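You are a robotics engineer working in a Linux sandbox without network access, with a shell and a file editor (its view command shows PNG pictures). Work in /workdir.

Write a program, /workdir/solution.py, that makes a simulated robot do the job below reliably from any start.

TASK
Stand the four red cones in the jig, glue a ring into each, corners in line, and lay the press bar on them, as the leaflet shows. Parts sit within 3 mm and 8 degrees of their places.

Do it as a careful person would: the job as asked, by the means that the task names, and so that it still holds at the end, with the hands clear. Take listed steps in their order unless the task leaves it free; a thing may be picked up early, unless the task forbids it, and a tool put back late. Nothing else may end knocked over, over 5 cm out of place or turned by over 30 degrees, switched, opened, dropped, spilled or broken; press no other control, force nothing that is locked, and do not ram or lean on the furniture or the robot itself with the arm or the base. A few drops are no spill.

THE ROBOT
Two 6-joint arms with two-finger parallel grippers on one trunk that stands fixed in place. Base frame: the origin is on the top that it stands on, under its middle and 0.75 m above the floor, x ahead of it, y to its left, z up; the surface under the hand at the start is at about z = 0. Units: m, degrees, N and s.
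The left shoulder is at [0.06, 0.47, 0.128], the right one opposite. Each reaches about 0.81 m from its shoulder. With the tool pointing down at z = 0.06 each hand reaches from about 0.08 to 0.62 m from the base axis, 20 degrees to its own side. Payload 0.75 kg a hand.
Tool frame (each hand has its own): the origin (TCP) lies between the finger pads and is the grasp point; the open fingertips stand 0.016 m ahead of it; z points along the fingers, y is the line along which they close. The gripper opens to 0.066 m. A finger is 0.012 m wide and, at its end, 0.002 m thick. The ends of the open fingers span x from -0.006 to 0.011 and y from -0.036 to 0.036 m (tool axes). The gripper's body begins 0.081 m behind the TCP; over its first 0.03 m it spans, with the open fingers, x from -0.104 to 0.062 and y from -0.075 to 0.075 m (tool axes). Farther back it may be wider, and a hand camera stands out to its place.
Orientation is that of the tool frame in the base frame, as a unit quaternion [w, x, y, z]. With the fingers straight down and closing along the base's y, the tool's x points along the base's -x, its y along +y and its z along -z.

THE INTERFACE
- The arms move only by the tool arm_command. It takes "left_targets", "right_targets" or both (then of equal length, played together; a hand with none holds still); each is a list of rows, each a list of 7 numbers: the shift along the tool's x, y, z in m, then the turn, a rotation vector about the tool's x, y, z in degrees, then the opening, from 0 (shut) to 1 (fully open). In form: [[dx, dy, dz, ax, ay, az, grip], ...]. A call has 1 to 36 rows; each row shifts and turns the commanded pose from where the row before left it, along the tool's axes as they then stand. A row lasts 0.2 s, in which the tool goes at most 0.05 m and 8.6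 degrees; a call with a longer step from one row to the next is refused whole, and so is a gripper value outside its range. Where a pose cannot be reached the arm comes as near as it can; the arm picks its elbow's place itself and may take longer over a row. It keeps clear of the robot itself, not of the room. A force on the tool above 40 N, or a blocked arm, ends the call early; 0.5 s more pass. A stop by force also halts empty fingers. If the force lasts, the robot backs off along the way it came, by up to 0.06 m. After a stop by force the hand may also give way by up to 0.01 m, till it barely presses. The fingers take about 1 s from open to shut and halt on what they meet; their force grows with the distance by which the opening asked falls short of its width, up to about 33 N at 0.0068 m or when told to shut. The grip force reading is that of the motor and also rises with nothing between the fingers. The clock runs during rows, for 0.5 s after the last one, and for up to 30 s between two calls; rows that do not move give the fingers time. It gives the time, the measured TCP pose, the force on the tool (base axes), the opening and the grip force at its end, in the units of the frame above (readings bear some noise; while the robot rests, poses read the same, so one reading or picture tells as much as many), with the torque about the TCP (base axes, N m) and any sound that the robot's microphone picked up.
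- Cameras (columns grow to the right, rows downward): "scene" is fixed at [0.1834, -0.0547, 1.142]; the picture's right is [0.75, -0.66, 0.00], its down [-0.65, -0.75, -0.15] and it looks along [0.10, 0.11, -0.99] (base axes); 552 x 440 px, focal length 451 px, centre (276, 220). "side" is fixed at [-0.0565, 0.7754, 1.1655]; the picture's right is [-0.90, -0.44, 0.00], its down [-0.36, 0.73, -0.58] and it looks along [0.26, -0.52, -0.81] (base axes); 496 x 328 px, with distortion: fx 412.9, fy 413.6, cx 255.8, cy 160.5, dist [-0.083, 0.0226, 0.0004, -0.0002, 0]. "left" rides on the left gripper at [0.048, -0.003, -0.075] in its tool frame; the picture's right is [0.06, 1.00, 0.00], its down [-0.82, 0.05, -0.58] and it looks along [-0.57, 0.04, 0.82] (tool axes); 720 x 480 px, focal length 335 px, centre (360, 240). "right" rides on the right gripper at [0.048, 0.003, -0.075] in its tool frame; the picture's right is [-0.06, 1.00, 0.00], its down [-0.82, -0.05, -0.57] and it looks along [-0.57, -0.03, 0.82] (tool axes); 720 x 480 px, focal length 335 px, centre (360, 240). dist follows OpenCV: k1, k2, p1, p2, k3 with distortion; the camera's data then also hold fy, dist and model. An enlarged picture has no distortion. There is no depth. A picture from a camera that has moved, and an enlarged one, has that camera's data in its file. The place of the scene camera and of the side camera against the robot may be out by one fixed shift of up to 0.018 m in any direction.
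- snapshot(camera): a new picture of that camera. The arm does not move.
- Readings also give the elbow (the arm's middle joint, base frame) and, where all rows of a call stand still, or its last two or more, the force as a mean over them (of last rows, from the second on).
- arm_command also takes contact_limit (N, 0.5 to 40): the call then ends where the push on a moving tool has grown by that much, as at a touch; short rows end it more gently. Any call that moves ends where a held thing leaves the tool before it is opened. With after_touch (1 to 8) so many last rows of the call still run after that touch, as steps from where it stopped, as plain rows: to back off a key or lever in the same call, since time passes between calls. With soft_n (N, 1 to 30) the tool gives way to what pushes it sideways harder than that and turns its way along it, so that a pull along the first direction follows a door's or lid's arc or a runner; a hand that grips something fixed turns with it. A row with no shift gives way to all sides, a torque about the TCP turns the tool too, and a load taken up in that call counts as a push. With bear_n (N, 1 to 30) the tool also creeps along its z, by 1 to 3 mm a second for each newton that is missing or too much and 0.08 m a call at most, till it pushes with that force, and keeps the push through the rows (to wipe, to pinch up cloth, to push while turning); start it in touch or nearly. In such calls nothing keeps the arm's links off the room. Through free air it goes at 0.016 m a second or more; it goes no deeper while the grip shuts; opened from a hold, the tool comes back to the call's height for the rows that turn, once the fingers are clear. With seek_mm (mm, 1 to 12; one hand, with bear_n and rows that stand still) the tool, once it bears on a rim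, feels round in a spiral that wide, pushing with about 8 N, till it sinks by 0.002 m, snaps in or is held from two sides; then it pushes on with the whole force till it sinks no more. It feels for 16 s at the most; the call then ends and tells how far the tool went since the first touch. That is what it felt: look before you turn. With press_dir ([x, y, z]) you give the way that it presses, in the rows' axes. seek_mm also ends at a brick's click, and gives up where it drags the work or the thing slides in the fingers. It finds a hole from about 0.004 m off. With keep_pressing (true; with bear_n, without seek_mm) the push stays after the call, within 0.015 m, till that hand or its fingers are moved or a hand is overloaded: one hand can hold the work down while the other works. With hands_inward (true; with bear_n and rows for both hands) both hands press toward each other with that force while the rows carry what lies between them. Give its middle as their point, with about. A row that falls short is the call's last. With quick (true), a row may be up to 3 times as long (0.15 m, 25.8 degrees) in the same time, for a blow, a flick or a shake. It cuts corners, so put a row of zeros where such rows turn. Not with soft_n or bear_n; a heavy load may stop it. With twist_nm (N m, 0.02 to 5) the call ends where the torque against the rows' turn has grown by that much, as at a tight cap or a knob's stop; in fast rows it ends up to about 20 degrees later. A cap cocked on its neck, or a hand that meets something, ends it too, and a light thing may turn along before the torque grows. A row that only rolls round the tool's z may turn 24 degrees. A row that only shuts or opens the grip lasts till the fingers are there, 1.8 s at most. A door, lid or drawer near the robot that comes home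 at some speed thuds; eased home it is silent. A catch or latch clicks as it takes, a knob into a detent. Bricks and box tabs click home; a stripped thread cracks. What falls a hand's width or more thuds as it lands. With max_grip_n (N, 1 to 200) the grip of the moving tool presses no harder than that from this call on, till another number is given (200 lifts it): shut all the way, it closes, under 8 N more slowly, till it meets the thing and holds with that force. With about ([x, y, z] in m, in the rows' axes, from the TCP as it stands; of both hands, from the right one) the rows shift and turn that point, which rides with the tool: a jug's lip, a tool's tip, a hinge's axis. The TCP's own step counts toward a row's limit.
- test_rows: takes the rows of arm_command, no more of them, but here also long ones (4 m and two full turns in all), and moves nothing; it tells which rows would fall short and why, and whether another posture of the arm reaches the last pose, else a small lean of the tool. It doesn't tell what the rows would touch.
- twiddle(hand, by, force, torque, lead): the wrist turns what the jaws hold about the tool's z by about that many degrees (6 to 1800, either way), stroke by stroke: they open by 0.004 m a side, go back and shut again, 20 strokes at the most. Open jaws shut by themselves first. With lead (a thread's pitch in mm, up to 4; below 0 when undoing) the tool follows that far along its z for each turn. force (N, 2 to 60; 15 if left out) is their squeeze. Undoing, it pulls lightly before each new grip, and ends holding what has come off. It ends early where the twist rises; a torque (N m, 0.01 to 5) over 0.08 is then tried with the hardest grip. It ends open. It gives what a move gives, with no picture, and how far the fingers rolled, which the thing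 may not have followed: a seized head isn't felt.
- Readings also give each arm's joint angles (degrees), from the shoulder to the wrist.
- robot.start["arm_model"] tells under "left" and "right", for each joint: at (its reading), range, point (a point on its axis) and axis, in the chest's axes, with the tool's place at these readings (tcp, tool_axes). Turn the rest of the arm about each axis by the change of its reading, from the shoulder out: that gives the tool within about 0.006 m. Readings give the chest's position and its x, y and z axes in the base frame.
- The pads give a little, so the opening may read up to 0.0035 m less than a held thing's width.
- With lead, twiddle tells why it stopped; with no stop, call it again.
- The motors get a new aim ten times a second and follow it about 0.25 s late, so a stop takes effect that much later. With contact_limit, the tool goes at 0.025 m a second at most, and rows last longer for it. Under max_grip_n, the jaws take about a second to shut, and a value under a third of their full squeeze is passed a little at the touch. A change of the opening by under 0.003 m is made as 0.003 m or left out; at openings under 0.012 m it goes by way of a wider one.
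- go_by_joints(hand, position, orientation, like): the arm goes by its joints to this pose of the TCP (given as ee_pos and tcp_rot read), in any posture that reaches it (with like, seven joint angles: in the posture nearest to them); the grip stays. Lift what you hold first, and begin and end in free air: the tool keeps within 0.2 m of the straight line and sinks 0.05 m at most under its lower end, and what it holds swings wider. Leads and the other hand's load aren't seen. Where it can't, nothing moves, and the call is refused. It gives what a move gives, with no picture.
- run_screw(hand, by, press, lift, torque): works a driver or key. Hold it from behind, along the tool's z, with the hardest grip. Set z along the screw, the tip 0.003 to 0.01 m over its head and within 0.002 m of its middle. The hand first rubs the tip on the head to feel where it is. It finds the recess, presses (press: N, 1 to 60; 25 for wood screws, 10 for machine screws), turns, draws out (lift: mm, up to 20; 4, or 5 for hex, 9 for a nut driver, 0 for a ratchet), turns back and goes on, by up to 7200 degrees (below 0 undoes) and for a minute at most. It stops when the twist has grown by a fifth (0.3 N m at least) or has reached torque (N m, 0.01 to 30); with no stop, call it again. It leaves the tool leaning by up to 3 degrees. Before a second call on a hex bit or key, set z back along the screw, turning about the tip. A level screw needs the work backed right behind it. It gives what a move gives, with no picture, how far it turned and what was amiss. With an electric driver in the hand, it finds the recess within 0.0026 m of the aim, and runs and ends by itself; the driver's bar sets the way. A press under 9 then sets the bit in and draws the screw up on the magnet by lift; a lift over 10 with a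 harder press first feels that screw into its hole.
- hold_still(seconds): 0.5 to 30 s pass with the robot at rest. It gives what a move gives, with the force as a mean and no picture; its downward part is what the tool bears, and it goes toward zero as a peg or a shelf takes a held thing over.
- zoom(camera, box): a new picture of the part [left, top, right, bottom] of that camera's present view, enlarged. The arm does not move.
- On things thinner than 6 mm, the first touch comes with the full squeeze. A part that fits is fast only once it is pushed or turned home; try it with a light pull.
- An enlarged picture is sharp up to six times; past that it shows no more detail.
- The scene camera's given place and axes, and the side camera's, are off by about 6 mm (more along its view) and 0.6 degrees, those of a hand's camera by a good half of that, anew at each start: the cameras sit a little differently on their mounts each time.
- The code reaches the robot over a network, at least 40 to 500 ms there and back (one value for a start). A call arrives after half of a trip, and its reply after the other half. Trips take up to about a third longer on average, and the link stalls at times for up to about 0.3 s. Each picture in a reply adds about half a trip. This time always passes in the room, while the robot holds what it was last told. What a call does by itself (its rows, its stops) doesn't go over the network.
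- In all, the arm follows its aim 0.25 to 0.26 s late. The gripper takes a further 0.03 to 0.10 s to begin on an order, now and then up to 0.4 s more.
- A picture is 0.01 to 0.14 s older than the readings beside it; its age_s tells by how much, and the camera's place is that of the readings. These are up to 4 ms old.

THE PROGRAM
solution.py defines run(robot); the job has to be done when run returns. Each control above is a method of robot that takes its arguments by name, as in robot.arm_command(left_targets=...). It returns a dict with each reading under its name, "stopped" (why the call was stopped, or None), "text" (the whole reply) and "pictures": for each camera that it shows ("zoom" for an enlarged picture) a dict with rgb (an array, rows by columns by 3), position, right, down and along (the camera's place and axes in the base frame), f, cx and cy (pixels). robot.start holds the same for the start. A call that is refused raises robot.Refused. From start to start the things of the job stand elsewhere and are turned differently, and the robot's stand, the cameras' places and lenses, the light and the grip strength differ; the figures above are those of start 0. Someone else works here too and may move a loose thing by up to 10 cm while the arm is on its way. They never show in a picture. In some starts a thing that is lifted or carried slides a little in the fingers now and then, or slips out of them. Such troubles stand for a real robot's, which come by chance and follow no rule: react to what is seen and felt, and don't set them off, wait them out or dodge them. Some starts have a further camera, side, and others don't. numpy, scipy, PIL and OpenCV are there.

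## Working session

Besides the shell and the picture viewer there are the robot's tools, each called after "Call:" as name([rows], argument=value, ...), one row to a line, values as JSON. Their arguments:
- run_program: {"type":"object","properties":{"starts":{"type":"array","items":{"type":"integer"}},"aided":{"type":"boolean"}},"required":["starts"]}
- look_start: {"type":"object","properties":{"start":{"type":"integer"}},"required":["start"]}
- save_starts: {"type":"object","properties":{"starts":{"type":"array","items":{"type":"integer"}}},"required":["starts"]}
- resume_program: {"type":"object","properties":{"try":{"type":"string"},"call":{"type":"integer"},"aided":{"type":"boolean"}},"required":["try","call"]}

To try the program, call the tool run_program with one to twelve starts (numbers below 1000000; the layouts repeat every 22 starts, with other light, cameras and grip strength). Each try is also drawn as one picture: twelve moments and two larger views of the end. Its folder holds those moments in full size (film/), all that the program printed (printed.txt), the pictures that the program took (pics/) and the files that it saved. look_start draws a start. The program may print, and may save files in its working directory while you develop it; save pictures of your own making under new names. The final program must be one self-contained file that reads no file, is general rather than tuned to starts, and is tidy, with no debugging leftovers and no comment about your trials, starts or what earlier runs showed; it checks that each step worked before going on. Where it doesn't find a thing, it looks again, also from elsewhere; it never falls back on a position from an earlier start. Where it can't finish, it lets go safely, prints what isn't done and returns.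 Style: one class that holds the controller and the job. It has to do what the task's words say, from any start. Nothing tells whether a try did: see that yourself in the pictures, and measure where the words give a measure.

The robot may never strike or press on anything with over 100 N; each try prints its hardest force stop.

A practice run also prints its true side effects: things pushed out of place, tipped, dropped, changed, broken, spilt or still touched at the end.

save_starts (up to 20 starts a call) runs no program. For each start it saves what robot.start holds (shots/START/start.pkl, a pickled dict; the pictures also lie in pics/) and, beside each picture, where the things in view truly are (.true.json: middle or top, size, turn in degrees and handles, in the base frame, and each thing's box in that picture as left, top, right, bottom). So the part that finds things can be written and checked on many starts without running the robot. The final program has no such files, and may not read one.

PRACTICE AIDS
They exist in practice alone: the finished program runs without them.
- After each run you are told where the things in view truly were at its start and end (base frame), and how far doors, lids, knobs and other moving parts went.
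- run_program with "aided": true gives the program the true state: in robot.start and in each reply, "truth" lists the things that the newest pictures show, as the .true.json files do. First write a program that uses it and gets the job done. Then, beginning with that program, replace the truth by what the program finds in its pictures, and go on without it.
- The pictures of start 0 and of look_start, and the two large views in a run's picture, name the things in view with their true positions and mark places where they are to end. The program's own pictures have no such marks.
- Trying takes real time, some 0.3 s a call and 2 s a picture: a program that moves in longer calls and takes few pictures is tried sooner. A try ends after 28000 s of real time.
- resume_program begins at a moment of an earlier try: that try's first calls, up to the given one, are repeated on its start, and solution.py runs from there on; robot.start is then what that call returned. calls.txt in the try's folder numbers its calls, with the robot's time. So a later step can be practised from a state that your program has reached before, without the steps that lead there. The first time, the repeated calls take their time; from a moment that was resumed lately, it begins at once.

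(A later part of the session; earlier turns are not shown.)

```bash
cd /workdir && cat src/d_vision.py
```

```text
# ---------------------------------------------------------------- pictures

def camera_pose(picture):
    axes = np.array([picture["right"], picture["down"], picture["along"]]).T
    return pose(picture["position"], Rotation.from_matrix(axes).as_matrix())


def lens_of(picture):
    return dict(f=picture["f"], centre=np.array([picture["cx"], picture["cy"]]),
                size=np.array(picture["rgb"].shape[1::-1]))


def white_of(picture):
    """Colour of the bench in a picture, scaled to a mean of one."""
    view = Record(frame=camera_pose(picture), **lens_of(picture))
    rgb = cv2.blur(picture["rgb"].astype(np.float32), (5, 5))[::4, ::4]
    pixels = np.dstack(np.meshgrid(np.arange(rgb.shape[1]), np.arange(rgb.shape[0]))) * 4.0
    spots = on_plane(view, pixels.reshape(-1, 2), 0.0)
    bench = rgb.reshape(-1, 3)[(abs(spots[:, 0] - 0.28) < 0.24) & (abs(spots[:, 1]) < 0.56)]
    if len(bench) < 200:
        bench = rgb.reshape(-1, 3)
    bench = bench[bench.sum(1) >= np.percentile(bench.sum(1), 60)]
    white = np.median(bench / bench.mean(1, keepdims=True), axis=0)
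    return white.astype(np.float32)


def make_view(picture, white, frame):
    """A picture scaled so that the bench is about (1, 1, 1), with its camera."""
    rgb = cv2.GaussianBlur(picture["rgb"].astype(np.float32), (0, 0), 0.9) / white
    level = max(np.percentile(rgb[::4, ::4].mean(2), 80), 110.0)
    return Record(rgb=(rgb / level).astype(np.float32), frame=frame, maps={},
                  balls=np.zeros((0, 4)), **lens_of(picture))


def colour_score(colour, rgb):
    """How well pixels match a named colour, from 0 to 1."""
    logs = np.log(rgb + 0.027)
    red, blue, level = logs[..., 0] - logs[..., 1], logs[..., 2] - logs[..., 1], rgb.mean(-1)
    lit = ramp(level, 0.16, 0.28)
    if colour == "red":
        return ramp(red, 0.3, 0.55) * ramp(blue, -0.4, -0.25)
    if colour == "blue":
        return ramp(blue - red, 0.18, 0.33) * ramp(level, 0.08, 0.16)
    if colour == "brown":
        return ramp(red, 0.05, 0.13) * ramp(-blue, 0.05, 0.13) * ramp(-red, -0.55, -0.35) * lit
    if colour == "cream":
        return ramp(-blue, 0.08, 0.15) * ramp(-red, -0.15, -0.09) * ramp(blue, -0.6, -0.45) * lit
    if colour == "yellow":
        return ramp(-blue, 0.4, 0.65) * ramp(-red, -0.5, -0.35) * lit
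    if colour == "steel":
        bluish = ramp(blue - red, 0.02, 0.07) * ramp(red - blue, -0.33, -0.22)
        return np.maximum(bluish * ramp(level, 0.25, 0.4), ramp(level, 1.12, 1.25))
    if colour == "slate":
        return ramp(-level, -0.8, -0.55) * ramp(-abs(blue - red), -0.35, -0.25)
    if colour == "white":
        return ramp(-red, -0.3, -0.18) * ramp(blue, -0.3, -0.18) * ramp(level, 0.35, 0.5)
    if colour == "dark":
        return ramp(-rgb.max(-1), -0.55, -0.33)
    return np.ones_like(level)


def colour_map(view, colour):
    if colour not in view.maps:
        view.maps[colour] = colour_score(colour, view.rgb)
    return view.maps[colour]


def project(view, points):
    """Pixels of points given in the camera's frame."""
    return points[..., :2] / np.maximum(points[..., 2:], 1e-3) * view.f + view.centre


def pixel_of(view, points):
    return project(view, carry(inv(view.frame), points))


def on_plane(view, pixels, height):
    """Where the rays through the pixels meet a level plane."""
    pixels = np.atleast_2d(pixels)
    rays = np.c_[(pixels - view.centre) / view.f, np.ones(len(pixels))] @ view.frame[:3, :3].T
    origin = view.frame[:3, 3]
    return origin + rays * ((height - origin[2]) / np.minimum(rays[:, 2:], -1e-6))


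def in_picture(view, pixels, border=3):
    return ((pixels > border) & (pixels < view.size - border)).all(-1)


def look_up(image, pixels):
    pixels = (pixels - 0.5).astype(np.float32)
    return cv2.remap(image, pixels[..., 0], pixels[..., 1], cv2.INTER_LINEAR,
                     borderMode=cv2.BORDER_REPLICATE)


def hidden(part, points, eye):
    """Which points the part hides from the eye; all in the part's frame."""
    near = points @ part.planes[:, :3].T + part.planes[:, 3] + 2e-4
    far = part.planes[:, :3] @ eye + part.planes[:, 3] + 2e-4
    crossing = near / np.where(near == far, 1e-9, near - far)
    enter = np.where(near > 0, np.where(far < 0, crossing, 2), 0).max(1)
    leave = np.where((near <= 0) & (far > 0), crossing, 1)
    through_mouth = part.hollow & (enter == 0) & (part.planes[leave.argmin(1), 2] > 0.99)
    return (enter < leave.min(1)) & ~through_mouth


def behind_balls(view, points):
    """Which points, given in the camera's frame, the balls that stand for the arms hide."""
    distance = norm(points, axis=1, keepdims=True)
    ahead = points / distance @ view.balls[:, :3].T
    aside = (view.balls[:, :3] ** 2).sum(1) - ahead ** 2
    return ((aside < view.balls[:, 3] ** 2) & (ahead > 0) & (ahead < distance)).any(1)


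def visible_edges(view, parts, relative, blockers=(), step=5.0):
    """Points along the edges that the camera sees of a model at a pose relative to it.

    blockers are pairs of another model and its pose relative to the camera.
    """
    eye = inv(relative)[:3, 3]
    points, normals, outer, owner = [], [], [], []
    for index, part in enumerate(parts):
        facing = np.einsum("ejk,ek->ej", part.sides, eye - part.ends[:, 0]) > 0
        rim = facing[:, 0] != facing[:, 1]
        ends = carry(relative, part.ends)
        keep = (rim | (facing.all(1) & part.creased)) & (ends[..., 2].min(1) > 0.015)
        pixels = project(view, ends[keep])
        along = pixels[:, 1] - pixels[:, 0]
        length = norm(along, axis=1) + 1e-9
        across = along[:, ::-1] * [1, -1] / length[:, None]
        middle = part.corners.mean(0)
        inward = project(view, carry(relative, 0.98 * part.ends[keep, 0] + 0.02 * middle))
        across *= np.where((across * (inward - pixels[:, 0])).sum(1) > 0, -1, 1)[:, None]
        counts = np.clip(length / step, 1, 90).astype(int) * (length > 1)
        edge = np.repeat(np.arange(len(counts)), counts)
        share = (np.arange(len(edge)) - np.repeat(np.cumsum(counts) - counts, counts) + 0.5)
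        share = (share / counts[edge])[:, None]
        points.append(part.ends[keep][edge, 0] * (1 - share) + part.ends[keep][edge, 1] * share)
        normals.append(across[edge])
        outer.append(rim[keep][edge])
        owner.append(np.full(len(edge), index))
    points, normals, outer, owner = map(np.concatenate, (points, normals, outer, owner))
    seen = in_picture(view, project(view, carry(relative, points)))
    seen &= ~behind_balls(view, carry(relative, points))
    for index, part in enumerate(parts):
        seen[seen] = ~hidden(part, points[seen], eye) | (owner[seen] == index)
    for others, place in blockers:
        theirs = carry(inv(place) @ relative, points)
        for part in others:
            seen[seen] = ~hidden(part, theirs[seen], inv(place)[:3, 3])
    colours = np.array([part.colour for part in parts])[owner[seen]]
    return Record(points=points[seen], normals=normals[seen], outer=outer[seen], colours=colours)


def edge_evidence(view, edges, pixels, reach):
    """Strength of a fitting edge in the picture at offsets along each point's normal."""
    offsets = np.arange(-reach - 3, reach + 3.01, 0.5)
    lines = pixels[:, None] + offsets[:, None] * edges.normals[:, None]
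    sideways = edges.normals[:, None, ::-1] * [1.5, -1.5]
    profile = sum(look_up(view.rgb, lines + k * sideways) for k in (-1, 0, 1)) / 3
    logs = np.log(profile + 0.15)
    change = logs[:, 7:-5] - logs[:, 5:-7]
    grey = change.mean(2, keepdims=True)
    slope = np.sqrt(grey[..., 0] ** 2 + 6 * ((change - grey) ** 2).sum(2))
    match = np.ones(profile.shape[:2], np.float32)
    for colour in set(edges.colours):
        match[edges.colours == colour] = colour_score(colour, profile[edges.colours == colour])
    inside, outside = match[:, :-12], match[:, 12:]
    plain = (edges.colours == "any")[:, None]
    fitting = np.where(edges.outer[:, None], inside * (1 - 0.7 * outside),
                       0.7 * np.maximum(inside, outside))
    return offsets[6:-6], slope, np.where(plain, 0.5, fitting)


def match_edges(view, edges, pixels, reach):
    """The offset of the picture's edge from each point, and a weight for it."""
    offsets, slope, fitting = edge_evidence(view, edges, pixels, reach)
    strength = slope / (slope + 0.04) * (0.08 + 0.92 * fitting)
    peak = (slope[:, 1:-1] >= slope[:, 2:]) & (slope[:, 1:-1] > slope[:, :-2])
    score = peak * strength[:, 1:-1] * np.exp(-0.5 * (offsets[1:-1] / reach) ** 2)
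    best, rows = score.argmax(1) + 1, np.arange(len(pixels))
    before, top, after = (slope[rows, best + k] for k in (-1, 0, 1))
    shift = np.clip(0.25 * (before - after) / np.minimum(before - 2 * top + after, -1e-6), -1, 1)
    return offsets[best] + shift, strength[rows, best] * (score.max(1) > 0.03)


def best_shift(view, edges, pixels, reach):
    """The shift in the picture, within reach, that lays the model's outline on its colour."""
    stride = max(1.5, reach / 22)
    steps = np.arange(-reach, reach + 0.1, stride)
    shifts = np.dstack(np.meshgrid(steps, steps)).reshape(-1, 2)
    score = np.zeros(len(shifts))
    for colour in set(edges.colours) - {"any"}:
        pick = np.nonzero((edges.colours == colour) & edges.outer)[0]
        if len(pick):
            thin = 1 + len(pick) // 150
            pick = pick[::thin]
            image = cv2.GaussianBlur(colour_map(view, colour), (0, 0), stride)
            spots = pixels[pick] + shifts[:, None]
            gap = edges.normals[pick] * (1.5 + 1.5 * stride)
            score += thin * (look_up(image, spots - gap) - look_up(image, spots + gap)).sum(1)
    score *= 1 - 0.3 * (shifts ** 2).sum(1) / reach ** 2
    return shifts[score.argmax()], stride


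def pixel_motion(view, relative, points):
    """Derivative of the points' pixels by a twist of the model."""
    base = project(view, carry(relative, points))
    moved = [project(view, carry(relative @ from_twist(0.01 * e), points)) for e in np.eye(6)]
    return (np.stack(moved, 2) - base[..., None]) * 100


def fit_once(view, parts, guess, doubt, blockers, start, slack):
    """One run of the edge fit, from coarse to fine, begun at the pose start."""
    lost = Record(share=0.0, count=0, merit=0.0)
    edges = visible_edges(view, parts, start, blockers)
    if len(edges.points) < 12:
        return lost
    prior, relative = inv(doubt), start
    motion = pixel_motion(view, start, edges.points)
    sigma = np.sqrt(np.median(np.einsum("nik,kl,nil->n", motion, doubt, motion)))
    reach = float(np.clip(slack * sigma, 3, 110))
    if reach > 7:
        shift, stride = best_shift(view, edges, project(view, carry(start, edges.points)), reach)
        mean = motion.mean(0)
        gain = doubt @ mean.T @ inv(mean @ doubt @ mean.T + np.eye(2))
        relative = start @ from_twist(gain @ shift)
        reach = min(reach, 6 + 2 * stride + reach / 10)
    for _ in range(16):
        edges = visible_edges(view, parts, relative, blockers)
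        if len(edges.points) < 12:
            return lost
        pixels = project(view, carry(relative, edges.points))
        offsets, weights = match_edges(view, edges, pixels, np.ceil(reach))
        slopes = np.einsum("ni,nik->nk", edges.normals, pixel_motion(view, relative, edges.points))
        strayed, step = to_twist(inv(guess) @ relative), np.zeros(6)
        for scale in (1.0, 0.5, 0.3, 0.25):
            misses = offsets - slopes @ step
            trust = weights / (1 + (misses / max(scale * reach, 0.6)) ** 2) ** 2
            information = (slopes.T * trust) @ slopes * 0.5
            step = np.linalg.solve(information + prior,
                                   0.5 * slopes.T @ (trust * offsets) - prior @ strayed)
        relative = relative @ from_twist(step)
        moved = np.sqrt(np.mean((slopes @ step) ** 2))
        if reach <= 2 and moved < 0.15:
            break
        reach = max(2, reach * (0.75 if moved < reach / 5 else 0.9))
    found = (abs(offsets - slopes @ step) < 1.3) & (weights > 0.12)
    return Record(relative=relative, information=information, pull=prior @ (strayed + step),
                  share=float(found.mean()), count=int(found.sum()), merit=float(trust.mean()))


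def fit_model(view, parts, guess, doubt, blockers=(), good=0.7, tries=6, slack=2.5):
    """Fits a model's edges to the view, from a guess of its pose relative to the camera.

    doubt is the guess's covariance, as a twist of the model. Gives the pose, what the picture
    tells there (curvature and slope of the likelihood) and the share of the edges found.
    """
    best = fit_once(view, parts, guess, doubt, blockers, guess, slack)
    strays = np.random.default_rng(0).standard_normal((tries // 2, 6)) @ np.linalg.cholesky(doubt).T
    for stray in np.stack([strays, -strays], 1).reshape(-1, 6):
        if best.share >= good:
            break
        other = fit_once(view, parts, guess, doubt, blockers, guess @ from_twist(stray), slack)
        if other.merit * other.count > best.merit * best.count:
            best = other
    return best


def colour_spots(view, colour, height, radius):
    """Places at a height over the bench, best first, where a patch of that colour and size lies."""
    cell = 0.004
    xs, ys = np.meshgrid(np.arange(-0.05, 0.66, cell), np.arange(-0.7, 0.62, cell))
    plane = np.dstack([xs, ys, np.full(xs.shape, height)])
    pixels = pixel_of(view, plane)
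    plan = look_up(colour_map(view, colour), pixels) * in_picture(view, pixels, 0)
    near, far = (cv2.GaussianBlur(plan, (0, 0), k * radius / cell) for k in (0.7, 1.6))
    patch = near - far
    peaks = (patch > 0.07) & (patch >= cv2.dilate(patch, np.ones((11, 11))))
    return plane[peaks][np.argsort(-patch[peaks])]
```

```bash
cd /workdir && cat src/e_arm.py
```

```text
# ---------------------------------------------------------------- the arms

SIDE = {"left": 1, "right": -1}
SHOULDER = {hand: np.array([0.0603, 0.47 * side, 0.128]) for hand, side in SIDE.items()}
AXES = np.array([Z, Y, Y, Z, Y, Z])
LINKS = np.array([[0, 0, 0], [0.06, 0, 0.3], [0, 0, 0], [0, 0, 0.3], [0, 0, 0], [0, 0, 0.1998]])
LOWEST = np.array([-170, -100, 20, -170, 10, -168])
HIGHEST = np.array([170, 67, 170, 170, 122, 168])
PLAY = np.array([0.28, 0.52, 0.32, 0.1, 0.08, 0.24])
FULL_OPENING = 0.066
CAMERA_MOUNT = {"left": pose((0.048, -0.003, -0.0743), turn((-28.09, -26.47, 83.63))),
                "right": pose((0.048, 0.003, -0.0743), turn((-26.9, -28.55, 90.22)))}

# Balls that cover the arm, as x, y, z and radius in mm.
UPPER_ARM = np.array([[0, 0, z, 42] for z in (120, 180, 240, 300)] + [[60, 0, 300, 45]]) / 1000
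FOREARM = np.array([[0, 0, z, 40] for z in (50, 100, 150, 200, 250, 300)]) / 1000
RAIL = ((14, 10, -96, 16), (9, 34, -96, 16), (4, 58, -96, 16), (11, 69, -87, 7))
GRIPPER = np.array([[x * a, y * b, z, radius] for x, y, z, radius in RAIL for a in (-1, 1) for b in (-1, 1)]
                   + [[0, 0, z, 36] for z in (-125, -160)] + [[52, 0, -90, 16]]
                   + [[x, y, -120, 25] for x in (-55, -85) for y in (-14, 14)]) / 1000
FINGER = np.array([[3.5 + side * x, y, z, radius] for side in (-1, 1) for x, y, z, radius in
                   ((3, 1.5, 14, 2), (4, 2.5, 6, 3.5), (5.5, 3.5, -4, 5), (7, 5.5, -17, 7),
                    (8.5, 8, -33, 10), (11, 10, -50, 12), (14, 11, -67, 14))]) / 1000


def other_hand(hand):
    return "left" if hand == "right" else "right"


def joint_signs(hand):
    """The left arm's readings are mirrored."""
    return np.where(AXES[:, 2] > 0, -SIDE[hand], 1)


def chain(hand, joints):
    """The frame of each joint, turned, and last the tool's; joints may be a whole path."""
    joints = np.asarray(joints, float)
    turns = np.tile(np.eye(4), joints.shape + (1, 1))
    rotations = turn((joints[..., None] * AXES).reshape(-1, 3))
    turns[..., :3, :3] = rotations.reshape(joints.shape + (3, 3))
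    frames, frame = [], pose(SHOULDER[hand])
    for k, link in enumerate(LINKS):
        frames.append(frame @ turns[..., k, :, :])
        frame = frames[-1] @ pose(link)
    return frames + [frame]


def solve_arm(hand, tool):
    """Joint angles for a tool pose, with elbow up and wrist bent forward; None out of reach."""
    wrist = tool[:3, 3] - LINKS[5, 2] * tool[:3, 2] - SHOULDER[hand]
    upper, fore, distance = norm(LINKS[1]), LINKS[3, 2], norm(wrist)
    if not 0.03 < distance < upper + fore:
        return None
    opening = np.arccos((upper ** 2 + distance ** 2 - fore ** 2) / (2 * upper * distance))
    bend = np.arccos((distance ** 2 - upper ** 2 - fore ** 2) / (2 * upper * fore))
    crook = angle_between(LINKS[1], Z)
    arm = [heading(wrist), angle_between(wrist, Z) - np.degrees(opening) - crook,
           np.degrees(bend) + crook]
    rest = (turn(arm[0] * Z) @ turn((arm[1] + arm[2]) * Y)).T @ tool[:3, :3]
    twist, pitch = heading(rest[:, 2]), angle_between(rest[:, 2], Z)
    roll = heading((turn(twist * Z) @ turn(pitch * Y)).T @ rest[:, 0])
    return np.array(arm + [twist, pitch, roll])


def steered(hand, postures, points):
    """The postures with shoulder and elbow turned so that the tool comes to the points."""
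    postures = postures.copy()
    for _ in range(5):
        frames = chain(hand, postures)
        tips = frames[-1][:, :3, 3]
        levers = np.stack([np.cross(frame[:, :3, :3] @ axis, tips - frame[:, :3, 3])
                           for frame, axis in zip(frames, AXES[:3])], 1)
        steps = inv(levers @ levers.transpose(0, 2, 1) + 0.001 * np.eye(3)) @ levers @ (points - tips)[..., None]
        postures[:, :3] += np.degrees(steps[..., 0]).clip(-25, 25)
    return postures.clip(LOWEST + 2, HIGHEST - 2)


def arches(hand, start, goal, tracks):
    """Sets of five postures between two others, which lead the tool along tracks, lifted more or less."""
    postures, points = [], []
    for track, steep, *lifts in itertools.product(tracks, (False, True), *[(0, 0.04, 0.09, 0.15)] * 2):
        gone = np.r_[0, np.cumsum(norm(np.diff(track, axis=0), axis=1))]
        shares = np.array([0.05, 0.28, 0.5, 0.72, 0.95] if steep else [0.14, 0.32, 0.5, 0.68, 0.86])
        marks = gone[-1] * (np.r_[0, shares[1:-1], 1] if steep else shares)
        postures.append(start + shares[:, None] * (goal - start))
        points.append(np.transpose([np.interp(marks, gone, values) for values in track.T])
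                      + np.interp(shares, (0.35, 0.65), lifts)[:, None] * Z)
    return steered(hand, np.vstack(postures), np.vstack(points)).reshape(-1, 5, 6)


def leeway(joints):
    """Degrees left to the nearest joint limit."""
    return np.minimum(joints - LOWEST, HIGHEST - joints).min()


def finger_balls(width):
    ball = FINGER + [0, width / 2, 0, 0]
    return np.vstack([ball, ball * [1, -1, 1, 1]])


def placed_balls(frames, balls):
    """The balls in the base frame, for each of the frames."""
    centres = np.einsum("...ij,kj->...ki", frames[..., :3, :3], balls[:, :3])
    radii = np.broadcast_to(balls[:, 3:], centres.shape[:-1] + (1,))
    return np.concatenate([centres + frames[..., None, :3, 3], radii], -1)


def gap_to_model(parts, place, balls):
    """A lower bound of each ball's distance from a model."""
    local = carry(inv(place), balls[..., :3])
    gaps = np.full(local.shape[:-1], 0.06)
    for part in parts:
        low, high = part.corners.min(0) - 0.1, part.corners.max(0) + 0.1
        near = ((local > low) & (local < high)).all(-1)
        outside = (local[near] @ part.planes[:, :3].T + part.planes[:, 3]).max(1)
        gaps[near] = np.minimum(gaps[near], outside - balls[near][:, 3])
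    return gaps


def efforts(hand, path):
    """How many rows each step of a path takes at a brisk pace."""
    tools = chain(hand, path)[-1]
    cosines = (np.einsum("nij,nij->n", tools[:-1, :3, :3], tools[1:, :3, :3]) - 1) / 2
    return np.max([norm(np.diff(tools[:, :3, 3], axis=0), axis=1) / 0.034,
                   np.degrees(np.arccos(cosines.clip(-1, 1))) / 6.2,
                   abs(np.diff(path, axis=0)).max(1) / 8], axis=0)


def paced(hand, path, speed):
    """The path cut into rows, gently sped up and slowed down; speed 1 is a brisk pace."""
    effort = np.r_[0, np.cumsum(efforts(hand, path) / speed + 1e-6)]
    for count in itertools.count(1):
        steps = np.minimum(1, np.minimum(np.arange(1, count + 1), np.arange(count, 0, -1)) / 3)
        if steps.sum() >= effort[-1]:
            marks = np.cumsum(steps) / steps.sum() * effort[-1]
            return np.stack([np.interp(marks, effort, angles) for angles in path.T], 1)
```

```bash
cd /workdir && cat src/f_core.py
```

```text
# ---------------------------------------------------------------- the controller

JOINT_DOUBT = spread(0.5, 0.6, 0.6, 1.8, 1.6, 3.2)
SLACK = spread(0.5, 0.5, 0.5, 1.8, 1.8, 1.8)
FIT_NOISE = spread(0.2, 0.2, 0.2, 0.3, 0.3, 0.3)
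ON_BENCH = spread(0.2, 0.2, 14, 14, 14, 0.3)
LEANING = spread(9, 9, 0, 0, 0, 6)
IN_HAND = spread(7, 7, 7, 5, 5, 5)
CREEP = spread(0.3, 0.3, 0.3, 0.2, 0.2, 0.2)
MARGIN = 0.022
STAND_OFF = 0.075
WITHDRAWAL = 0.055
PARKED = np.array([0.0, -22, 82, 0, 112, 0])
LOOKOUTS = [("right", (0.28, -0.3, 0.25), 35), ("left", (0.3, 0.3, 0.25), -35),
            ("right", (0.38, -0.47, 0.22), 0), ("right", (0.2, -0.12, 0.25), 70),
            ("left", (0.3, 0.14, 0.25), -55)]
SEAT_HEIGHT = {"cone": 0.1165, "ring": 0.1005, "bar": 0.1165}
RING_BITE = 0.0055
RING_ORDER = (3, 2, 1, 0)
OPEN_TIME = 52  # seconds within which a ring must follow its glue
MOST_TROUBLES = 14


def seats_of(label, socket):
    """The poses on the jig, all as good as each other, in which a part is to end."""
    y, turns = (0, (0, 180)) if label == "bar" else (SOCKET_Y[socket], range(0, 360, 60))
    return [pose((0, y, SEAT_HEIGHT[label]), turn(yaw * Z)) for yaw in turns]


def glue_spot(socket, direction):
    """The middle of a cone's seat in a flat or a corner, on the jig."""
    radius = 0.0286 if direction % 60 == 0 else 0.0318
    return carry(seats_of("cone", socket)[0] @ spin(direction * Z), [radius, 0, -0.0044])


def levelled(place, lying):
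    """The pose nearest to a place in which a thing lies just as in one of its rests."""
    spot = place @ inv(lying.place)
    return pose(spot[:3, 3] * [1, 1, 0], turn(heading(spot[:, 0]) * Z)) @ lying.place


def lowest_point(parts, place):
    return min(carry(place, part.corners)[:, 2].min() for part in parts)


def pinch(height, yaw, slant, pad, roll=0):
    """The tool's pose on a thing, with a point (x, z) of the pads at a height on its axis."""
    return pose((0, 0, height), tool_axes(yaw, slant, roll)) @ pose((-pad[0], 0, -pad[1]))


def ring_pinch(slant):
    """Across two flats, with just the fingers' ends below the rim."""
    lean = np.radians(abs(slant))
    return pinch(0.016, 30, slant, (0.0045, 0.016 - (RING_BITE - 0.0045 * np.sin(lean)) / np.cos(lean)))


# How each kind is handled: the grasps and the turns about its axis that give others, both with a
# cost; the grip's opening, width and force; the pace at which it is carried; the heights above
# its seat at which it arrives and is let go.
HEXAGONAL = [(0, yaw) for yaw in range(0, 360, 60)]
GRIPS = {
    "cone": Record(grasps=[(abs(slant - 65) / 2 + roll / 6, pinch(-0.0325, 0, slant, (pad, 0.004), roll))
                           for slant in (58, 71, 85, 100) for roll, pad in ((0, -0.0045), (180, 0.0135))],
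                   turns=HEXAGONAL, opening=FULL_OPENING, widths=(0.045, 0.063), force=15, pace=0.8,
                   hover=0.075, release=0.005),
    "bottle": Record(grasps=[(4 * abs(68 - slant) + cost, pinch(0.043, 0, slant, (0.004, pad)))
                             for slant in (52, 60, 68, 74) for cost, pad in ((0, 0.004), (400, 0.0095))],
                     turns=[(60 * abs(np.sin(2 * yaw)) + 50 * abs(np.sin(yaw)), np.degrees(yaw))
                            for yaw in np.radians(range(0, 360, 15))],
                     opening=FULL_OPENING, widths=(0.015, 0.04), force=19, pace=1.25),
    "ring": Record(grasps=[(abs(slant - 8) / 2, ring_pinch(slant)) for slant in (-28, -15, 0, 15, 30, 42)],
                   turns=HEXAGONAL, opening=FULL_OPENING, widths=(0.052, 0.061), force=12, pace=1.1,
                   hover=0.045, release=RING_BITE + 0.0025),
    "bar": Record(grasps=[(abs(slant - 15), pinch(0.037, 90, slant, (0.0045, 0.009)))
                          for slant in (0, 8, 16, 28)],
                  turns=[(0, 0), (0, 180)], opening=0.036, widths=(0.014, 0.023), force=200, pace=0.7,
                  hover=0.06, release=0.001),
}


class Assembly:
    """The robot's belief about the bench, its moves and the job.

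    The belief is a Kalman filter over a tree of frames: hands, cameras and things, each placed
    in its parent. A step that goes wrong raises RuntimeError and is tried again after a new look.
    """

    def __init__(self, robot):
        self.robot = robot
        self.nodes, self.arms, self.slots = {}, {}, {}
        self.seated, self.homes, self.strayed = {}, {}, set()
        self.fresh_until, self.last_let_go, self.unglued = [0.0] * 4, 0.0, []
        self.calibrated = False
        self.doubt = np.zeros((0, 0))
        self.random = np.random.default_rng(0)
        pictures = robot.start["pictures"]
        self.white = {camera: white_of(pictures[camera]) for camera in ("scene", *SIDE)}
        self.lenses = {camera: lens_of(pictures[camera]) for camera in self.white}
        self.set_node("scene camera", None, camera_pose(pictures["scene"]),
                      spread(0.7, 0.7, 0.6, 11, 11, 12))
        for hand in SIDE:
            self.arms[hand] = Record(offsets=np.zeros(6), grip=1.0, opening=FULL_OPENING, load=None,
                                     sag=np.zeros(6), way_out=[], shunned=[], adrift=False)
            self.set_doubt(hand + " joints", JOINT_DOUBT)
            self.set_node(hand, None, np.eye(4), SLACK)
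            self.set_node(hand + " camera", hand, CAMERA_MOUNT[hand],
                          spread(0.3, 0.3, 0.3, 2.7, 2.7, 2.7))
        self.take_readings(robot.start)
        for hand in SIDE:
            self.restart_command(hand)

    # ------------------------------------------------------------ belief

    def set_doubt(self, name, doubt):
        if name not in self.slots:
            self.slots[name] = slice(len(self.doubt), len(self.doubt) + 6)
            self.doubt = np.pad(self.doubt, (0, 6))
        slot = self.slots[name]
        self.doubt[slot], self.doubt[:, slot] = 0, 0
        self.doubt[slot, slot] = doubt

    def add_doubt(self, name, doubt):
        self.doubt[self.slots[name], self.slots[name]] += doubt

    def set_node(self, name, parent, local, doubt, wander=IN_HAND):
        """wander is how far the thing may have strayed when it isn't seen where it should be."""
        self.nodes[name] = Record(parent=parent, local=local, wander=wander)
        self.set_doubt(name, doubt)

    def forget(self, name):
        """A thing isn't where it was believed to be; it may now lie anyhow."""
        del self.nodes[name]
        self.strayed.add(label_of(name))

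    def things(self, sort=None):
        return [name for name in self.nodes if label_of(name) in ([sort] if sort else KINDS)]

    def loose(self, sort=None):
        return [name for name in self.things(sort) if self.nodes[name].parent is None and name != "jig"]

    def joints(self, hand):
        return self.arms[hand].reading + self.arms[hand].offsets

    def place(self, name):
        """A frame's pose in the base frame."""
        if name is None:
            return np.eye(4)
        node = self.nodes[name]
        above = chain(name, self.joints(name))[-1] if name in SIDE else self.place(node.parent)
        return above @ node.local

    def seen_from(self, origin, name):
        return inv(self.place(origin)) @ self.place(name)

    def slopes(self, name, origin=None):
        """Derivative, by the filter's state, of a frame's twist against another frame."""
        slopes = np.zeros((6, len(self.doubt)))
        if name in SIDE:
            back = inv(self.place(name))
            slopes[:, self.slots[name + " joints"]] = np.transpose(
                [adjoint(back @ frame)[:, :3] @ axis
                 for frame, axis in zip(chain(name, self.joints(name)), AXES)])
        elif self.nodes[name].parent:
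            slopes = adjoint(inv(self.nodes[name].local)) @ self.slopes(self.nodes[name].parent)
        slopes[:, self.slots[name]] += np.eye(6)
        if origin:
            slopes -= adjoint(self.seen_from(name, origin)) @ self.slopes(origin)
        return slopes

    def doubt_between(self, origin, name):
        slopes = self.slopes(name, origin)
        return slopes @ self.doubt @ slopes.T + FIT_NOISE

    def hand_over(self, name, parent, doubt, wander=IN_HAND):
        """From now on the thing rides with another frame."""
        change = np.eye(len(self.doubt))
        change[self.slots[name]] = self.slopes(name, parent)
        self.doubt = change @ self.doubt @ change.T
        self.nodes[name] = Record(parent=parent, local=self.seen_from(parent, name), wander=wander)
        self.add_doubt(name, doubt)

    def weigh(self, camera, name, fit):
        """The change of state that a fit calls for, the doubt it removes and how odd it is."""
        noise = FIT_NOISE * (max(0, 0.8 - fit.share) / 0.06) ** 2
        if name not in SIDE:
            depth = np.r_[0, 0, 0, 1000 * kind_of(name).rough * inv(fit.relative)[:3, 3]]
            noise += np.outer(depth, depth)
            if camera == "scene camera":
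                noise += np.outer(kind_of(name).vague, kind_of(name).vague)
        slopes, prior = self.slopes(name, camera), inv(self.doubt_between(camera, name) + noise)
        miss = to_twist(inv(self.seen_from(camera, name)) @ fit.relative)
        left = inv(fit.information + prior)
        twist = left @ (fit.information @ miss + fit.pull)
        gain = self.doubt @ slopes.T @ prior
        return gain @ twist, gain @ (inv(prior) - left) @ gain.T, twist @ prior @ twist

    def absorb(self, camera, name, fit, wanted=True):
        """Takes a fit into the belief, unless it is too odd to be true; tells which.

        The odd fit of a wanted thing means that it has strayed or, on the jig, that the hand has.
        """
        change, removed, oddness = self.weigh(camera, name, fit)
        if oddness > 22:
            hand = self.nodes[camera].parent
            if name == "jig" or name in self.seated.values():
                if hand and oddness < 150:
                    self.add_doubt(hand, 4 * SLACK)
            elif wanted:
                self.add_doubt(name, 4 * self.nodes[name].wander)
            change, removed, oddness = self.weigh(camera, name, fit)
            if oddness > 45:
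                return False
        self.doubt -= (removed + removed.T) / 2
        for other, node in self.nodes.items():
            node.local = node.local @ from_twist(change[self.slots[other]])
        for hand, arm in self.arms.items():
            arm.offsets = arm.offsets + change[self.slots[hand + " joints"]]
        return True

    def fade_slack(self, hand, degrees):
        """What the joint offsets don't explain holds only near the posture where it was seen."""
        kept, slot = np.exp(-degrees / 150), self.slots[hand]
        self.nodes[hand].local = from_twist(kept * to_twist(self.nodes[hand].local))
        self.doubt[slot] *= kept
        self.doubt[:, slot] *= kept
        self.add_doubt(hand, (1 - kept ** 2) * SLACK)

    # ------------------------------------------------------------ looking

    def view_of(self, camera, picture):
        view = make_view(picture, self.white[camera], self.place(camera + " camera"))
        view.source, view.camera = camera, camera + " camera"
        balls = np.vstack([self.arm_balls(hand) for hand in SIDE if hand != camera])
        view.balls = np.c_[carry(inv(view.frame), balls[:, :3]), balls[:, 3] + 0.004]
        return view

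    def snapshot(self, camera):
        return self.view_of(camera, self.robot.snapshot(camera=camera)["pictures"][camera])

    def zoom(self, camera, points):
        """An enlarged picture that shows the points."""
        lens = Record(frame=self.place(camera + " camera"), **self.lenses[camera])
        pixels, size = pixel_of(lens, points), lens.size
        half = np.clip((np.ptp(pixels, axis=0) / size).max() * 1.25, 1 / 4, 1) * size / 2
        middle = np.clip((pixels.min(0) + pixels.max(0)) / 2, half, size - half)
        box = [int(round(edge)) for edge in (*(middle - half), *(middle + half))]
        return self.view_of(camera, self.robot.zoom(camera=camera, box=box)["pictures"]["zoom"])

    def blockers(self, view, name):
        """What may hide a thing in a view, with its pose relative to the camera.

        A cone's model is solid, so it mustn't hide the ring that lies in it.
        """
        nested = name in self.things("ring") and self.nodes[name].parent
        models = [(kind_of(other).parts, self.seen_from(view.camera, other)) for other in self.things()
                  if other != name and not (nested and label_of(other) == "cone")]
        if view.source in SIDE:
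            models.append((finger_shadow(self.arms[view.source].width),
                           self.seen_from(view.camera, view.source)))
        return models

    def observe(self, view, name, wanted=False):
        """Corrects the belief by a thing's edges. None if they are out of sight, False if amiss.

        A wanted thing is also searched for farther from where it should be.
        """
        sort, blockers = kind_of(name), self.blockers(view, name)
        guess, doubt = self.seen_from(view.camera, name), self.doubt_between(view.camera, name)
        if (visible_edges(view, sort.parts, guess, blockers).colours != "any").sum() < sort.least:
            return None
        fit = fit_model(view, sort.parts, guess, 2 * doubt, blockers, sort.usual + 0.13, 6)
        if fit.share < sort.usual + 0.05 and (wanted or name == "jig"):
            doubt = 6 * doubt + (name != "jig") * self.nodes[name].wander
            wider = fit_model(view, sort.parts, guess, doubt, blockers, sort.usual + 0.05, 10)
            if wider.share > fit.share + 0.08 and wider.count > fit.count:
                fit = wider
        if fit.share < (0.72 if wanted else 0.85) * sort.usual or fit.count < 0.7 * sort.least:
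            return False
        return self.absorb(view.camera, name, fit, wanted)

    def sees(self, hand, name, *others):
        """Whether a new picture of the hand's camera shows the thing; the others are used if it shows them."""
        view = self.snapshot(hand)
        for other in others:
            self.observe(view, other)
        return bool(self.observe(view, name, True))

    def look_closely(self, camera, point, span, *names):
        """Uses what an enlarged picture round a point shows of the things; gives that picture."""
        view = self.zoom(camera, point + block(*[(-span, span)] * 2, [0]))
        for name in names:
            self.observe(view, name)
        return view

    def play_of(self, label, lying):
        """How far, as a twist of its own, a thing of a kind may be from where it seems to rest."""
        into = adjoint(inv(lying.place))
        return into @ (ON_BENCH + (label in self.strayed) * LEANING) @ into.T

    def match_spot(self, camera, label, lying, spot):
        """The best fit, in an enlarged picture, of a thing that rests with its patch at a spot."""
        sort, into = KINDS[label], adjoint(inv(lying.place))
        span = 1.2 * norm(carry(lying.place, sort.balls[:, :3]), axis=1).max()
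< truncated lines 304-320 >
...e, levelled(place, lying), into @ doubt @ into.T,
                      self.play_of(label_of(name), lying))

    def is_free(self, view, spot):
        """Whether no known thing, and no part of the robot, lies on the line of sight to a spot."""
        models = [(kind_of(name).parts, self.place(name)) for name in self.things()] + self.stands()
        return not (behind_balls(view, carry(inv(view.frame), [spot]))[0] or any(
            hidden(part, carry(inv(place), [spot]), carry(inv(place), view.frame[:3, 3]))[0]
            for parts, place in models for part in parts))

    def missing(self, *labels):
        return [name for label in labels for name in names_of(label) if name not in self.nodes]

    def discover(self, view, label):
        """Adds the things of a kind that the view shows and that are still missing."""
        sort, wanted, fits = KINDS[label], len(self.missing(label)), []
        for lying in sort.rests[:None if label in self.strayed else 1] if wanted else ():
            spots = colour_spots(view, sort.colour, lying.height, sort.radius)
            tried = []
            for spot in itertools.islice(filter(partial(self.is_free, view), spots), wanted + 5):
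                if sum(fit.share > sort.usual for fit in tried) < wanted:
                    tried.append(self.match_spot(view.source, label, lying, spot))
            fits += tried
        for fit in sorted(fits, key=lambda fit: -fit.merit):
            if self.missing(label) and fit.share > 0.8 * sort.usual and fit.count >= 20:
                name, place = self.missing(label)[0], self.place(view.camera) @ fit.relative
                if self.is_free(view, carry(place @ inv(fit.lying.place), fit.lying.height * Z)):
                    self.set_on_bench(name, place, fit.lying, 100)
                    self.absorb(view.camera, name, fit)

    def calibrate_camera(self, hand):
        """Finds how the hand's camera sits, from the fingertips that it sees."""
        view = self.snapshot(hand)
        fit = fit_model(view, fingertips(self.arms[hand].width), self.seen_from(view.camera, hand),
                        self.doubt_between(view.camera, hand), good=0.9)
        if fit.share > 0.6:
            self.absorb(view.camera, hand, fit)
        return view

    # ------------------------------------------------------------ keeping clear

    def arm_balls(self, hand, joints=None, opening=0.0):
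        frames = chain(hand, self.joints(hand) if joints is None else joints)
        fingers = finger_balls(max(self.arms[hand].width, opening))
        return np.concatenate([placed_balls(frames[1], UPPER_ARM), placed_balls(frames[3], FOREARM),
                               placed_balls(frames[6], GRIPPER), placed_balls(frames[6], fingers)], -2)

    def stands(self):
        return [(STAND, np.eye(4))] + [(BASE, pose(SHOULDER[hand] * [1, 1, 0])) for hand in SIDE]

    def gaps(self, hand, path, touched=(), load=None):
        """For each posture and obstacle, the least distance from the arm and its load to it.

        Fingers and load may come near the touched things. load is a thing and its pose in the
        hand; without one, the fingers are taken to be open.
        """
        arm, path = self.arms[hand], np.atleast_2d(path)
        balls, as_read = (self.arm_balls(hand, path - k * arm.offsets, 0 if load else arm.opening)
                          for k in (0, 1))
        upper, body = len(UPPER_ARM), len(UPPER_ARM) + len(FOREARM) + len(GRIPPER)
        if load:
            carried = placed_balls(chain(hand, path)[-1] @ load[1], kind_of(load[0]).balls)
            balls = np.concatenate([balls, carried], 1)
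        checks = [(parts, place, balls[:, upper:]) for parts, place in self.stands()]
        checks += [(FLOOR, np.eye(4), balls[:, :body if "bench" in touched else None]),
                   (NO_ENTRY, pose(SHOULDER[hand] * [1, 1, 0]), as_read[:, upper + len(FOREARM):])]
        if "jig" in self.nodes:
            bench = pose(self.place("jig")[:3, 3])
            checks += [(WALLS, bench, balls), (LEAFLET, bench, balls[:, :body])]
        for name in self.things():
            if name != arm.load and not (load and name == load[0]):
                checks.append((kind_of(name).parts, self.place(name),
                               balls[:, :body if name in touched else None]))
        other = self.arm_balls(other_hand(hand))
        apart = norm(balls[:, :body, None, :3] - other[:, :3], axis=-1)
        apart = (apart - balls[:, :body, None, 3] - other[:, 3]).min((1, 2)) - 0.02
        return np.stack([gap_to_model(*check).min(1) for check in checks] + [apart], 1)

    def posture(self, hand, tool):
        """The joint angles that bring the tool to a pose; None if the arm can't take them."""
        joints = solve_arm(hand, tool @ inv(self.nodes[hand].local))
        return None if joints is None or leeway(joints) < 0 else joints

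    def strain(self, hand, tools, touched=(), load=None):
        """A cost of passing through these tool poses, once the other arm is out of the way.

        It is high near joint limits and obstacles, and where the arm has been stopped before.
        """
        path = [self.posture(hand, tool) for tool in tools]
        if any(joints is None for joints in path) or abs(np.diff(path, axis=0)).max(initial=0) > 45:
            return np.inf
        gaps, room = self.gaps(hand, path, touched, load).min(0)[:-1], leeway(np.array(path))
        if gaps.min() < 0 or room < 3:
            return np.inf
        failures = sum(abs(path - joints).max(1).min() < 12 for joints in self.arms[hand].shunned)
        return 150 * ((ramp(-gaps, -0.025, 0) ** 2).sum() + ramp(-room, -20, 0) ** 2 + failures)

    def load_of(self, hand):
        name = self.arms[hand].load
        return name and (name, self.nodes[name].local)

    def tracks(self, first, last, loaded):
        """Rough ways between two points: the straight one and, for a load, round the jig's near side."""
        tracks = [np.array([first, last])]
        if loaded:
            x, y, _ = self.place("jig")[:3, 3]
            ends = tracks[0].clip([-1, y - 0.28, -1], [x - 0.085, y + 0.28, 1])
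            corners = ends + 0.04 * np.sign(ends[::-1] - ends) * Y * (abs(ends[:, 1:2] - y) < 0.17)
            tracks += [np.vstack([first, corners[picked], last]) for picked in ([0], [1], [0, 1])]
        return tracks

    def route(self, hand, start, goal):
        """A path of joint angles from the start to the goal that keeps clear of everything.

        Arches over some rough ways are tried first; the best is then bent at random.
        A load is carried low, not far and over free bench.
        """
        load = self.load_of(hand)
        ends = self.gaps(hand, [start, goal], load=load)
        crowd = KDTree(np.vstack([carry(self.place(name), kind_of(name).balls[:, :3])[:, :2] for name in self.things()
                                  if name != self.arms[hand].load] + [[0, 0]]))

        def drafted(stops):
            path = np.vstack([np.linspace(a, b, 2 + int(abs(b - a).max() / 2))
                              for a, b in zip((start, *stops), (*stops, goal))])
            cost = 4 * efforts(hand, path).sum()
            if load:
                points = chain(hand, path)[-1][:, :3, 3]
                hazard = 4 * points[:, 2] + 4 * ramp(-crowd.query(points[:, :2])[0], -0.045, -0.015)
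                cost += 150 * hazard[1:] @ norm(np.diff(points, axis=0), axis=1)
            return Record(stops=stops, path=path, cost=cost)

        def better(best, way):
            if way.cost < best.cost:
                gone = np.r_[0, np.cumsum(abs(np.diff(way.path, axis=0)).max(1))][:, None]
                wanted = np.minimum(ends[0] + (gone - 3) / 1200, ends[1] + (gone[-1] - gone - 3) / 1200)
                gaps = self.gaps(hand, way.path, load=load)
                lack = (wanted.clip(max=MARGIN) - gaps).clip(min=0) * 1000
                way.touches = (gaps < np.minimum(0.004, ends.min(0) - 0.002)).any()
                way.clear = lack.max() < 3 and not way.touches
                way.cost += (lack ** 2 * (1 + 9 * ramp(-gaps, -0.012, 0))).sum() + 500 * way.touches
            return min(best, way, key=lambda way: way.cost)

        best = better(Record(cost=np.inf), drafted(np.linspace(start, goal, 7)[1:-1]))
        if load or not best.clear:
            tracks = self.tracks(*chain(hand, [start, goal])[-1][:, :3, 3], load)
            for way in sorted(map(drafted, arches(hand, start, goal, tracks)), key=lambda way: way.cost):
                best = better(best, way)
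        for trial in range(900):
            if best.clear or trial >= 100 and not best.touches:
                return best.path
            moved = self.random.random((len(best.stops), 1)) < 0.4
            bend = moved * self.random.standard_normal(6) * self.random.choice((2, 5, 12))
            best = better(best, drafted(np.clip(best.stops + bend, LOWEST, HIGHEST)))
        raise RuntimeError(f"the {hand} arm finds no free way")

    # ------------------------------------------------------------ moving

    def take_readings(self, reply):
        self.clock = reply["time_s"]
        for hand, arm in self.arms.items():
            w, x, y, z = reply[hand + "_tcp_rot"]
            arm.tool = pose(reply[hand + "_ee_pos"], Rotation.from_quat([x, y, z, w]).as_matrix())
            arm.width = reply[hand + "_gripper_width"]
            arm.reading = np.delete(reply[hand + "_joint angles"], 2) * joint_signs(hand)
            finer = solve_arm(hand, arm.tool)
            if finer is not None and abs(finer - arm.reading).max() < 0.6:
                arm.reading = finer

    def restart_command(self, hand):
        """At the start and after a stop, the commanded pose is the measured one."""
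        arm = self.arms[hand]
        arm.command, arm.commanded_tool, arm.lean = arm.reading, arm.tool, np.zeros(6)

    def send(self, hand, rows, **options):
        arm = self.arms[hand]
        before = arm.reading
        reply = self.robot.arm_command(**{hand + "_targets": rows}, **options)
        self.take_readings(reply)
        self.fade_slack(hand, abs(arm.reading - before).sum())
        stopped = reply["stopped"] or ""
        short = "out of reach" in reply["text"] and np.any(np.array(rows)[:, :6])
        if stopped or short:
            self.restart_command(hand)
            arm.adrift = not stopped
        if arm.load and ("left the tool" in stopped or arm.width < GRIPS[label_of(arm.load)].widths[0] / 2):
            name, arm.load, self.last_let_go = arm.load, None, self.clock
            self.forget(name)
            raise RuntimeError(f"the {name} slipped out of the fingers")
        if stopped or short:
            arm.shunned.append(self.joints(hand))
            raise RuntimeError(f"the {hand} arm was stopped: {stopped or 'out of reach'}")
        if arm.load:
            self.add_doubt(arm.load, CREEP)

    def realign(self, hand):
        """After a move that fell short the commanded pose is unknown, till it is given outright."""
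        arm = self.arms[hand]
        x, y, z, w = Rotation.from_matrix(arm.commanded_tool[:3, :3]).as_quat().tolist()
        self.take_readings(self.robot.go_by_joints(
            hand=hand, position=arm.commanded_tool[:3, 3].tolist(), orientation=[w, x, y, z],
            like=np.insert(arm.command * joint_signs(hand), 2, 0).tolist()))
        arm.adrift = False

    def play(self, hand, path, speed, pressing=False):
        """Runs the arm along a path of joint angles.

        Each joint's command leads by the play that friction leaves it, on the side to which it
        last moved, and by its sag, which shows only while the arm isn't pressing on something.
        """
        arm = self.arms[hand]
        aim = self.joints(hand)
        if not pressing:
            arm.sag = arm.command - aim - PLAY * arm.lean
        rows, arm.way_out = [], []
        for joints in paced(hand, path, speed):
            moves = abs(joints - aim) > 0.07
            arm.lean = np.where(moves, np.sign(joints - aim), arm.lean)
            aim = np.where(moves, joints, aim)
            arm.command = aim + arm.sag + PLAY * arm.lean
            goal = chain(hand, arm.command)[-1]
            whole = inv(arm.commanded_tool) @ goal
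            pieces = 1 + int(max(norm(whole[:3, 3]) / 0.049, norm(rotvec(whole)) / 8.5))
            for tool in between(arm.commanded_tool, goal, pieces):
                step = inv(arm.commanded_tool) @ tool
                rows.append([*map(float, step[:3, 3]), *map(float, rotvec(step)), arm.grip])
                arm.commanded_tool = tool
        for first in range(0, len(rows), 36):
            self.send(hand, rows[first:first + 36])

    def line(self, hand, *tools):
        """A path of joint angles through tool poses, in straight lines."""
        path, last = [self.joints(hand)], self.place(hand)
        for tool in tools:
            count = 1 + int(max(norm(tool[:3, 3] - last[:3, 3]) / 0.01, norm(rotvec(inv(last) @ tool)) / 3))
            path += [solve_arm(hand, step @ inv(self.nodes[hand].local))
                     for step in between(last, tool, count)]
            last = tool
        if any(joints is None or leeway(joints) < -3 for joints in path[1:]):
            raise RuntimeError(f"the {hand} arm can't reach there")

    def glide(self, hand, *tools, speed=0.5, pressing=False):
        self.play(hand, self.line(hand, *tools), speed, pressing)

    def swing(self, hand, goal):
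        """Goes to a posture by a free way, after gently leaving what the hand was at."""
        arm = self.arms[hand]
        out = self.line(hand, *arm.way_out)
        way = self.route(hand, out[-1], goal)
        pace = GRIPS[label_of(arm.load)].pace if arm.load else 1.25
        speeds = np.repeat([0.7, pace], [len(out), len(way) - 1])
        self.play(hand, np.vstack([out, way]), speeds, pressing=len(out) > 1)

    def travel(self, hand, tool):
        goal = self.posture(hand, tool)
        if goal is None:
            raise RuntimeError(f"the {hand} arm can't reach there")
        self.swing(hand, goal)

    def miss(self, hand, tool):
        """How far the hand is from a tool pose, in mm."""
        twist = to_twist(inv(tool) @ self.place(hand))
        return norm(twist[3:]) + 0.7 * norm(twist[:3])

    def settle(self, hand, tool, within, speed=0.5, tries=5):
        """Glides to a tool pose and corrects till it is within so many mm."""
        for _ in range(tries):
            self.glide(hand, tool, speed=speed)
            if self.miss(hand, tool) < within:
                break

    def set_grip(self, hand, opening, **options):
        arm = self.arms[hand]
        if arm.grip != opening / FULL_OPENING:
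            arm.grip, arm.opening = opening / FULL_OPENING, opening or arm.opening
            self.send(hand, [[0, 0, 0, 0, 0, 0, arm.grip]] * 2, **options)
```

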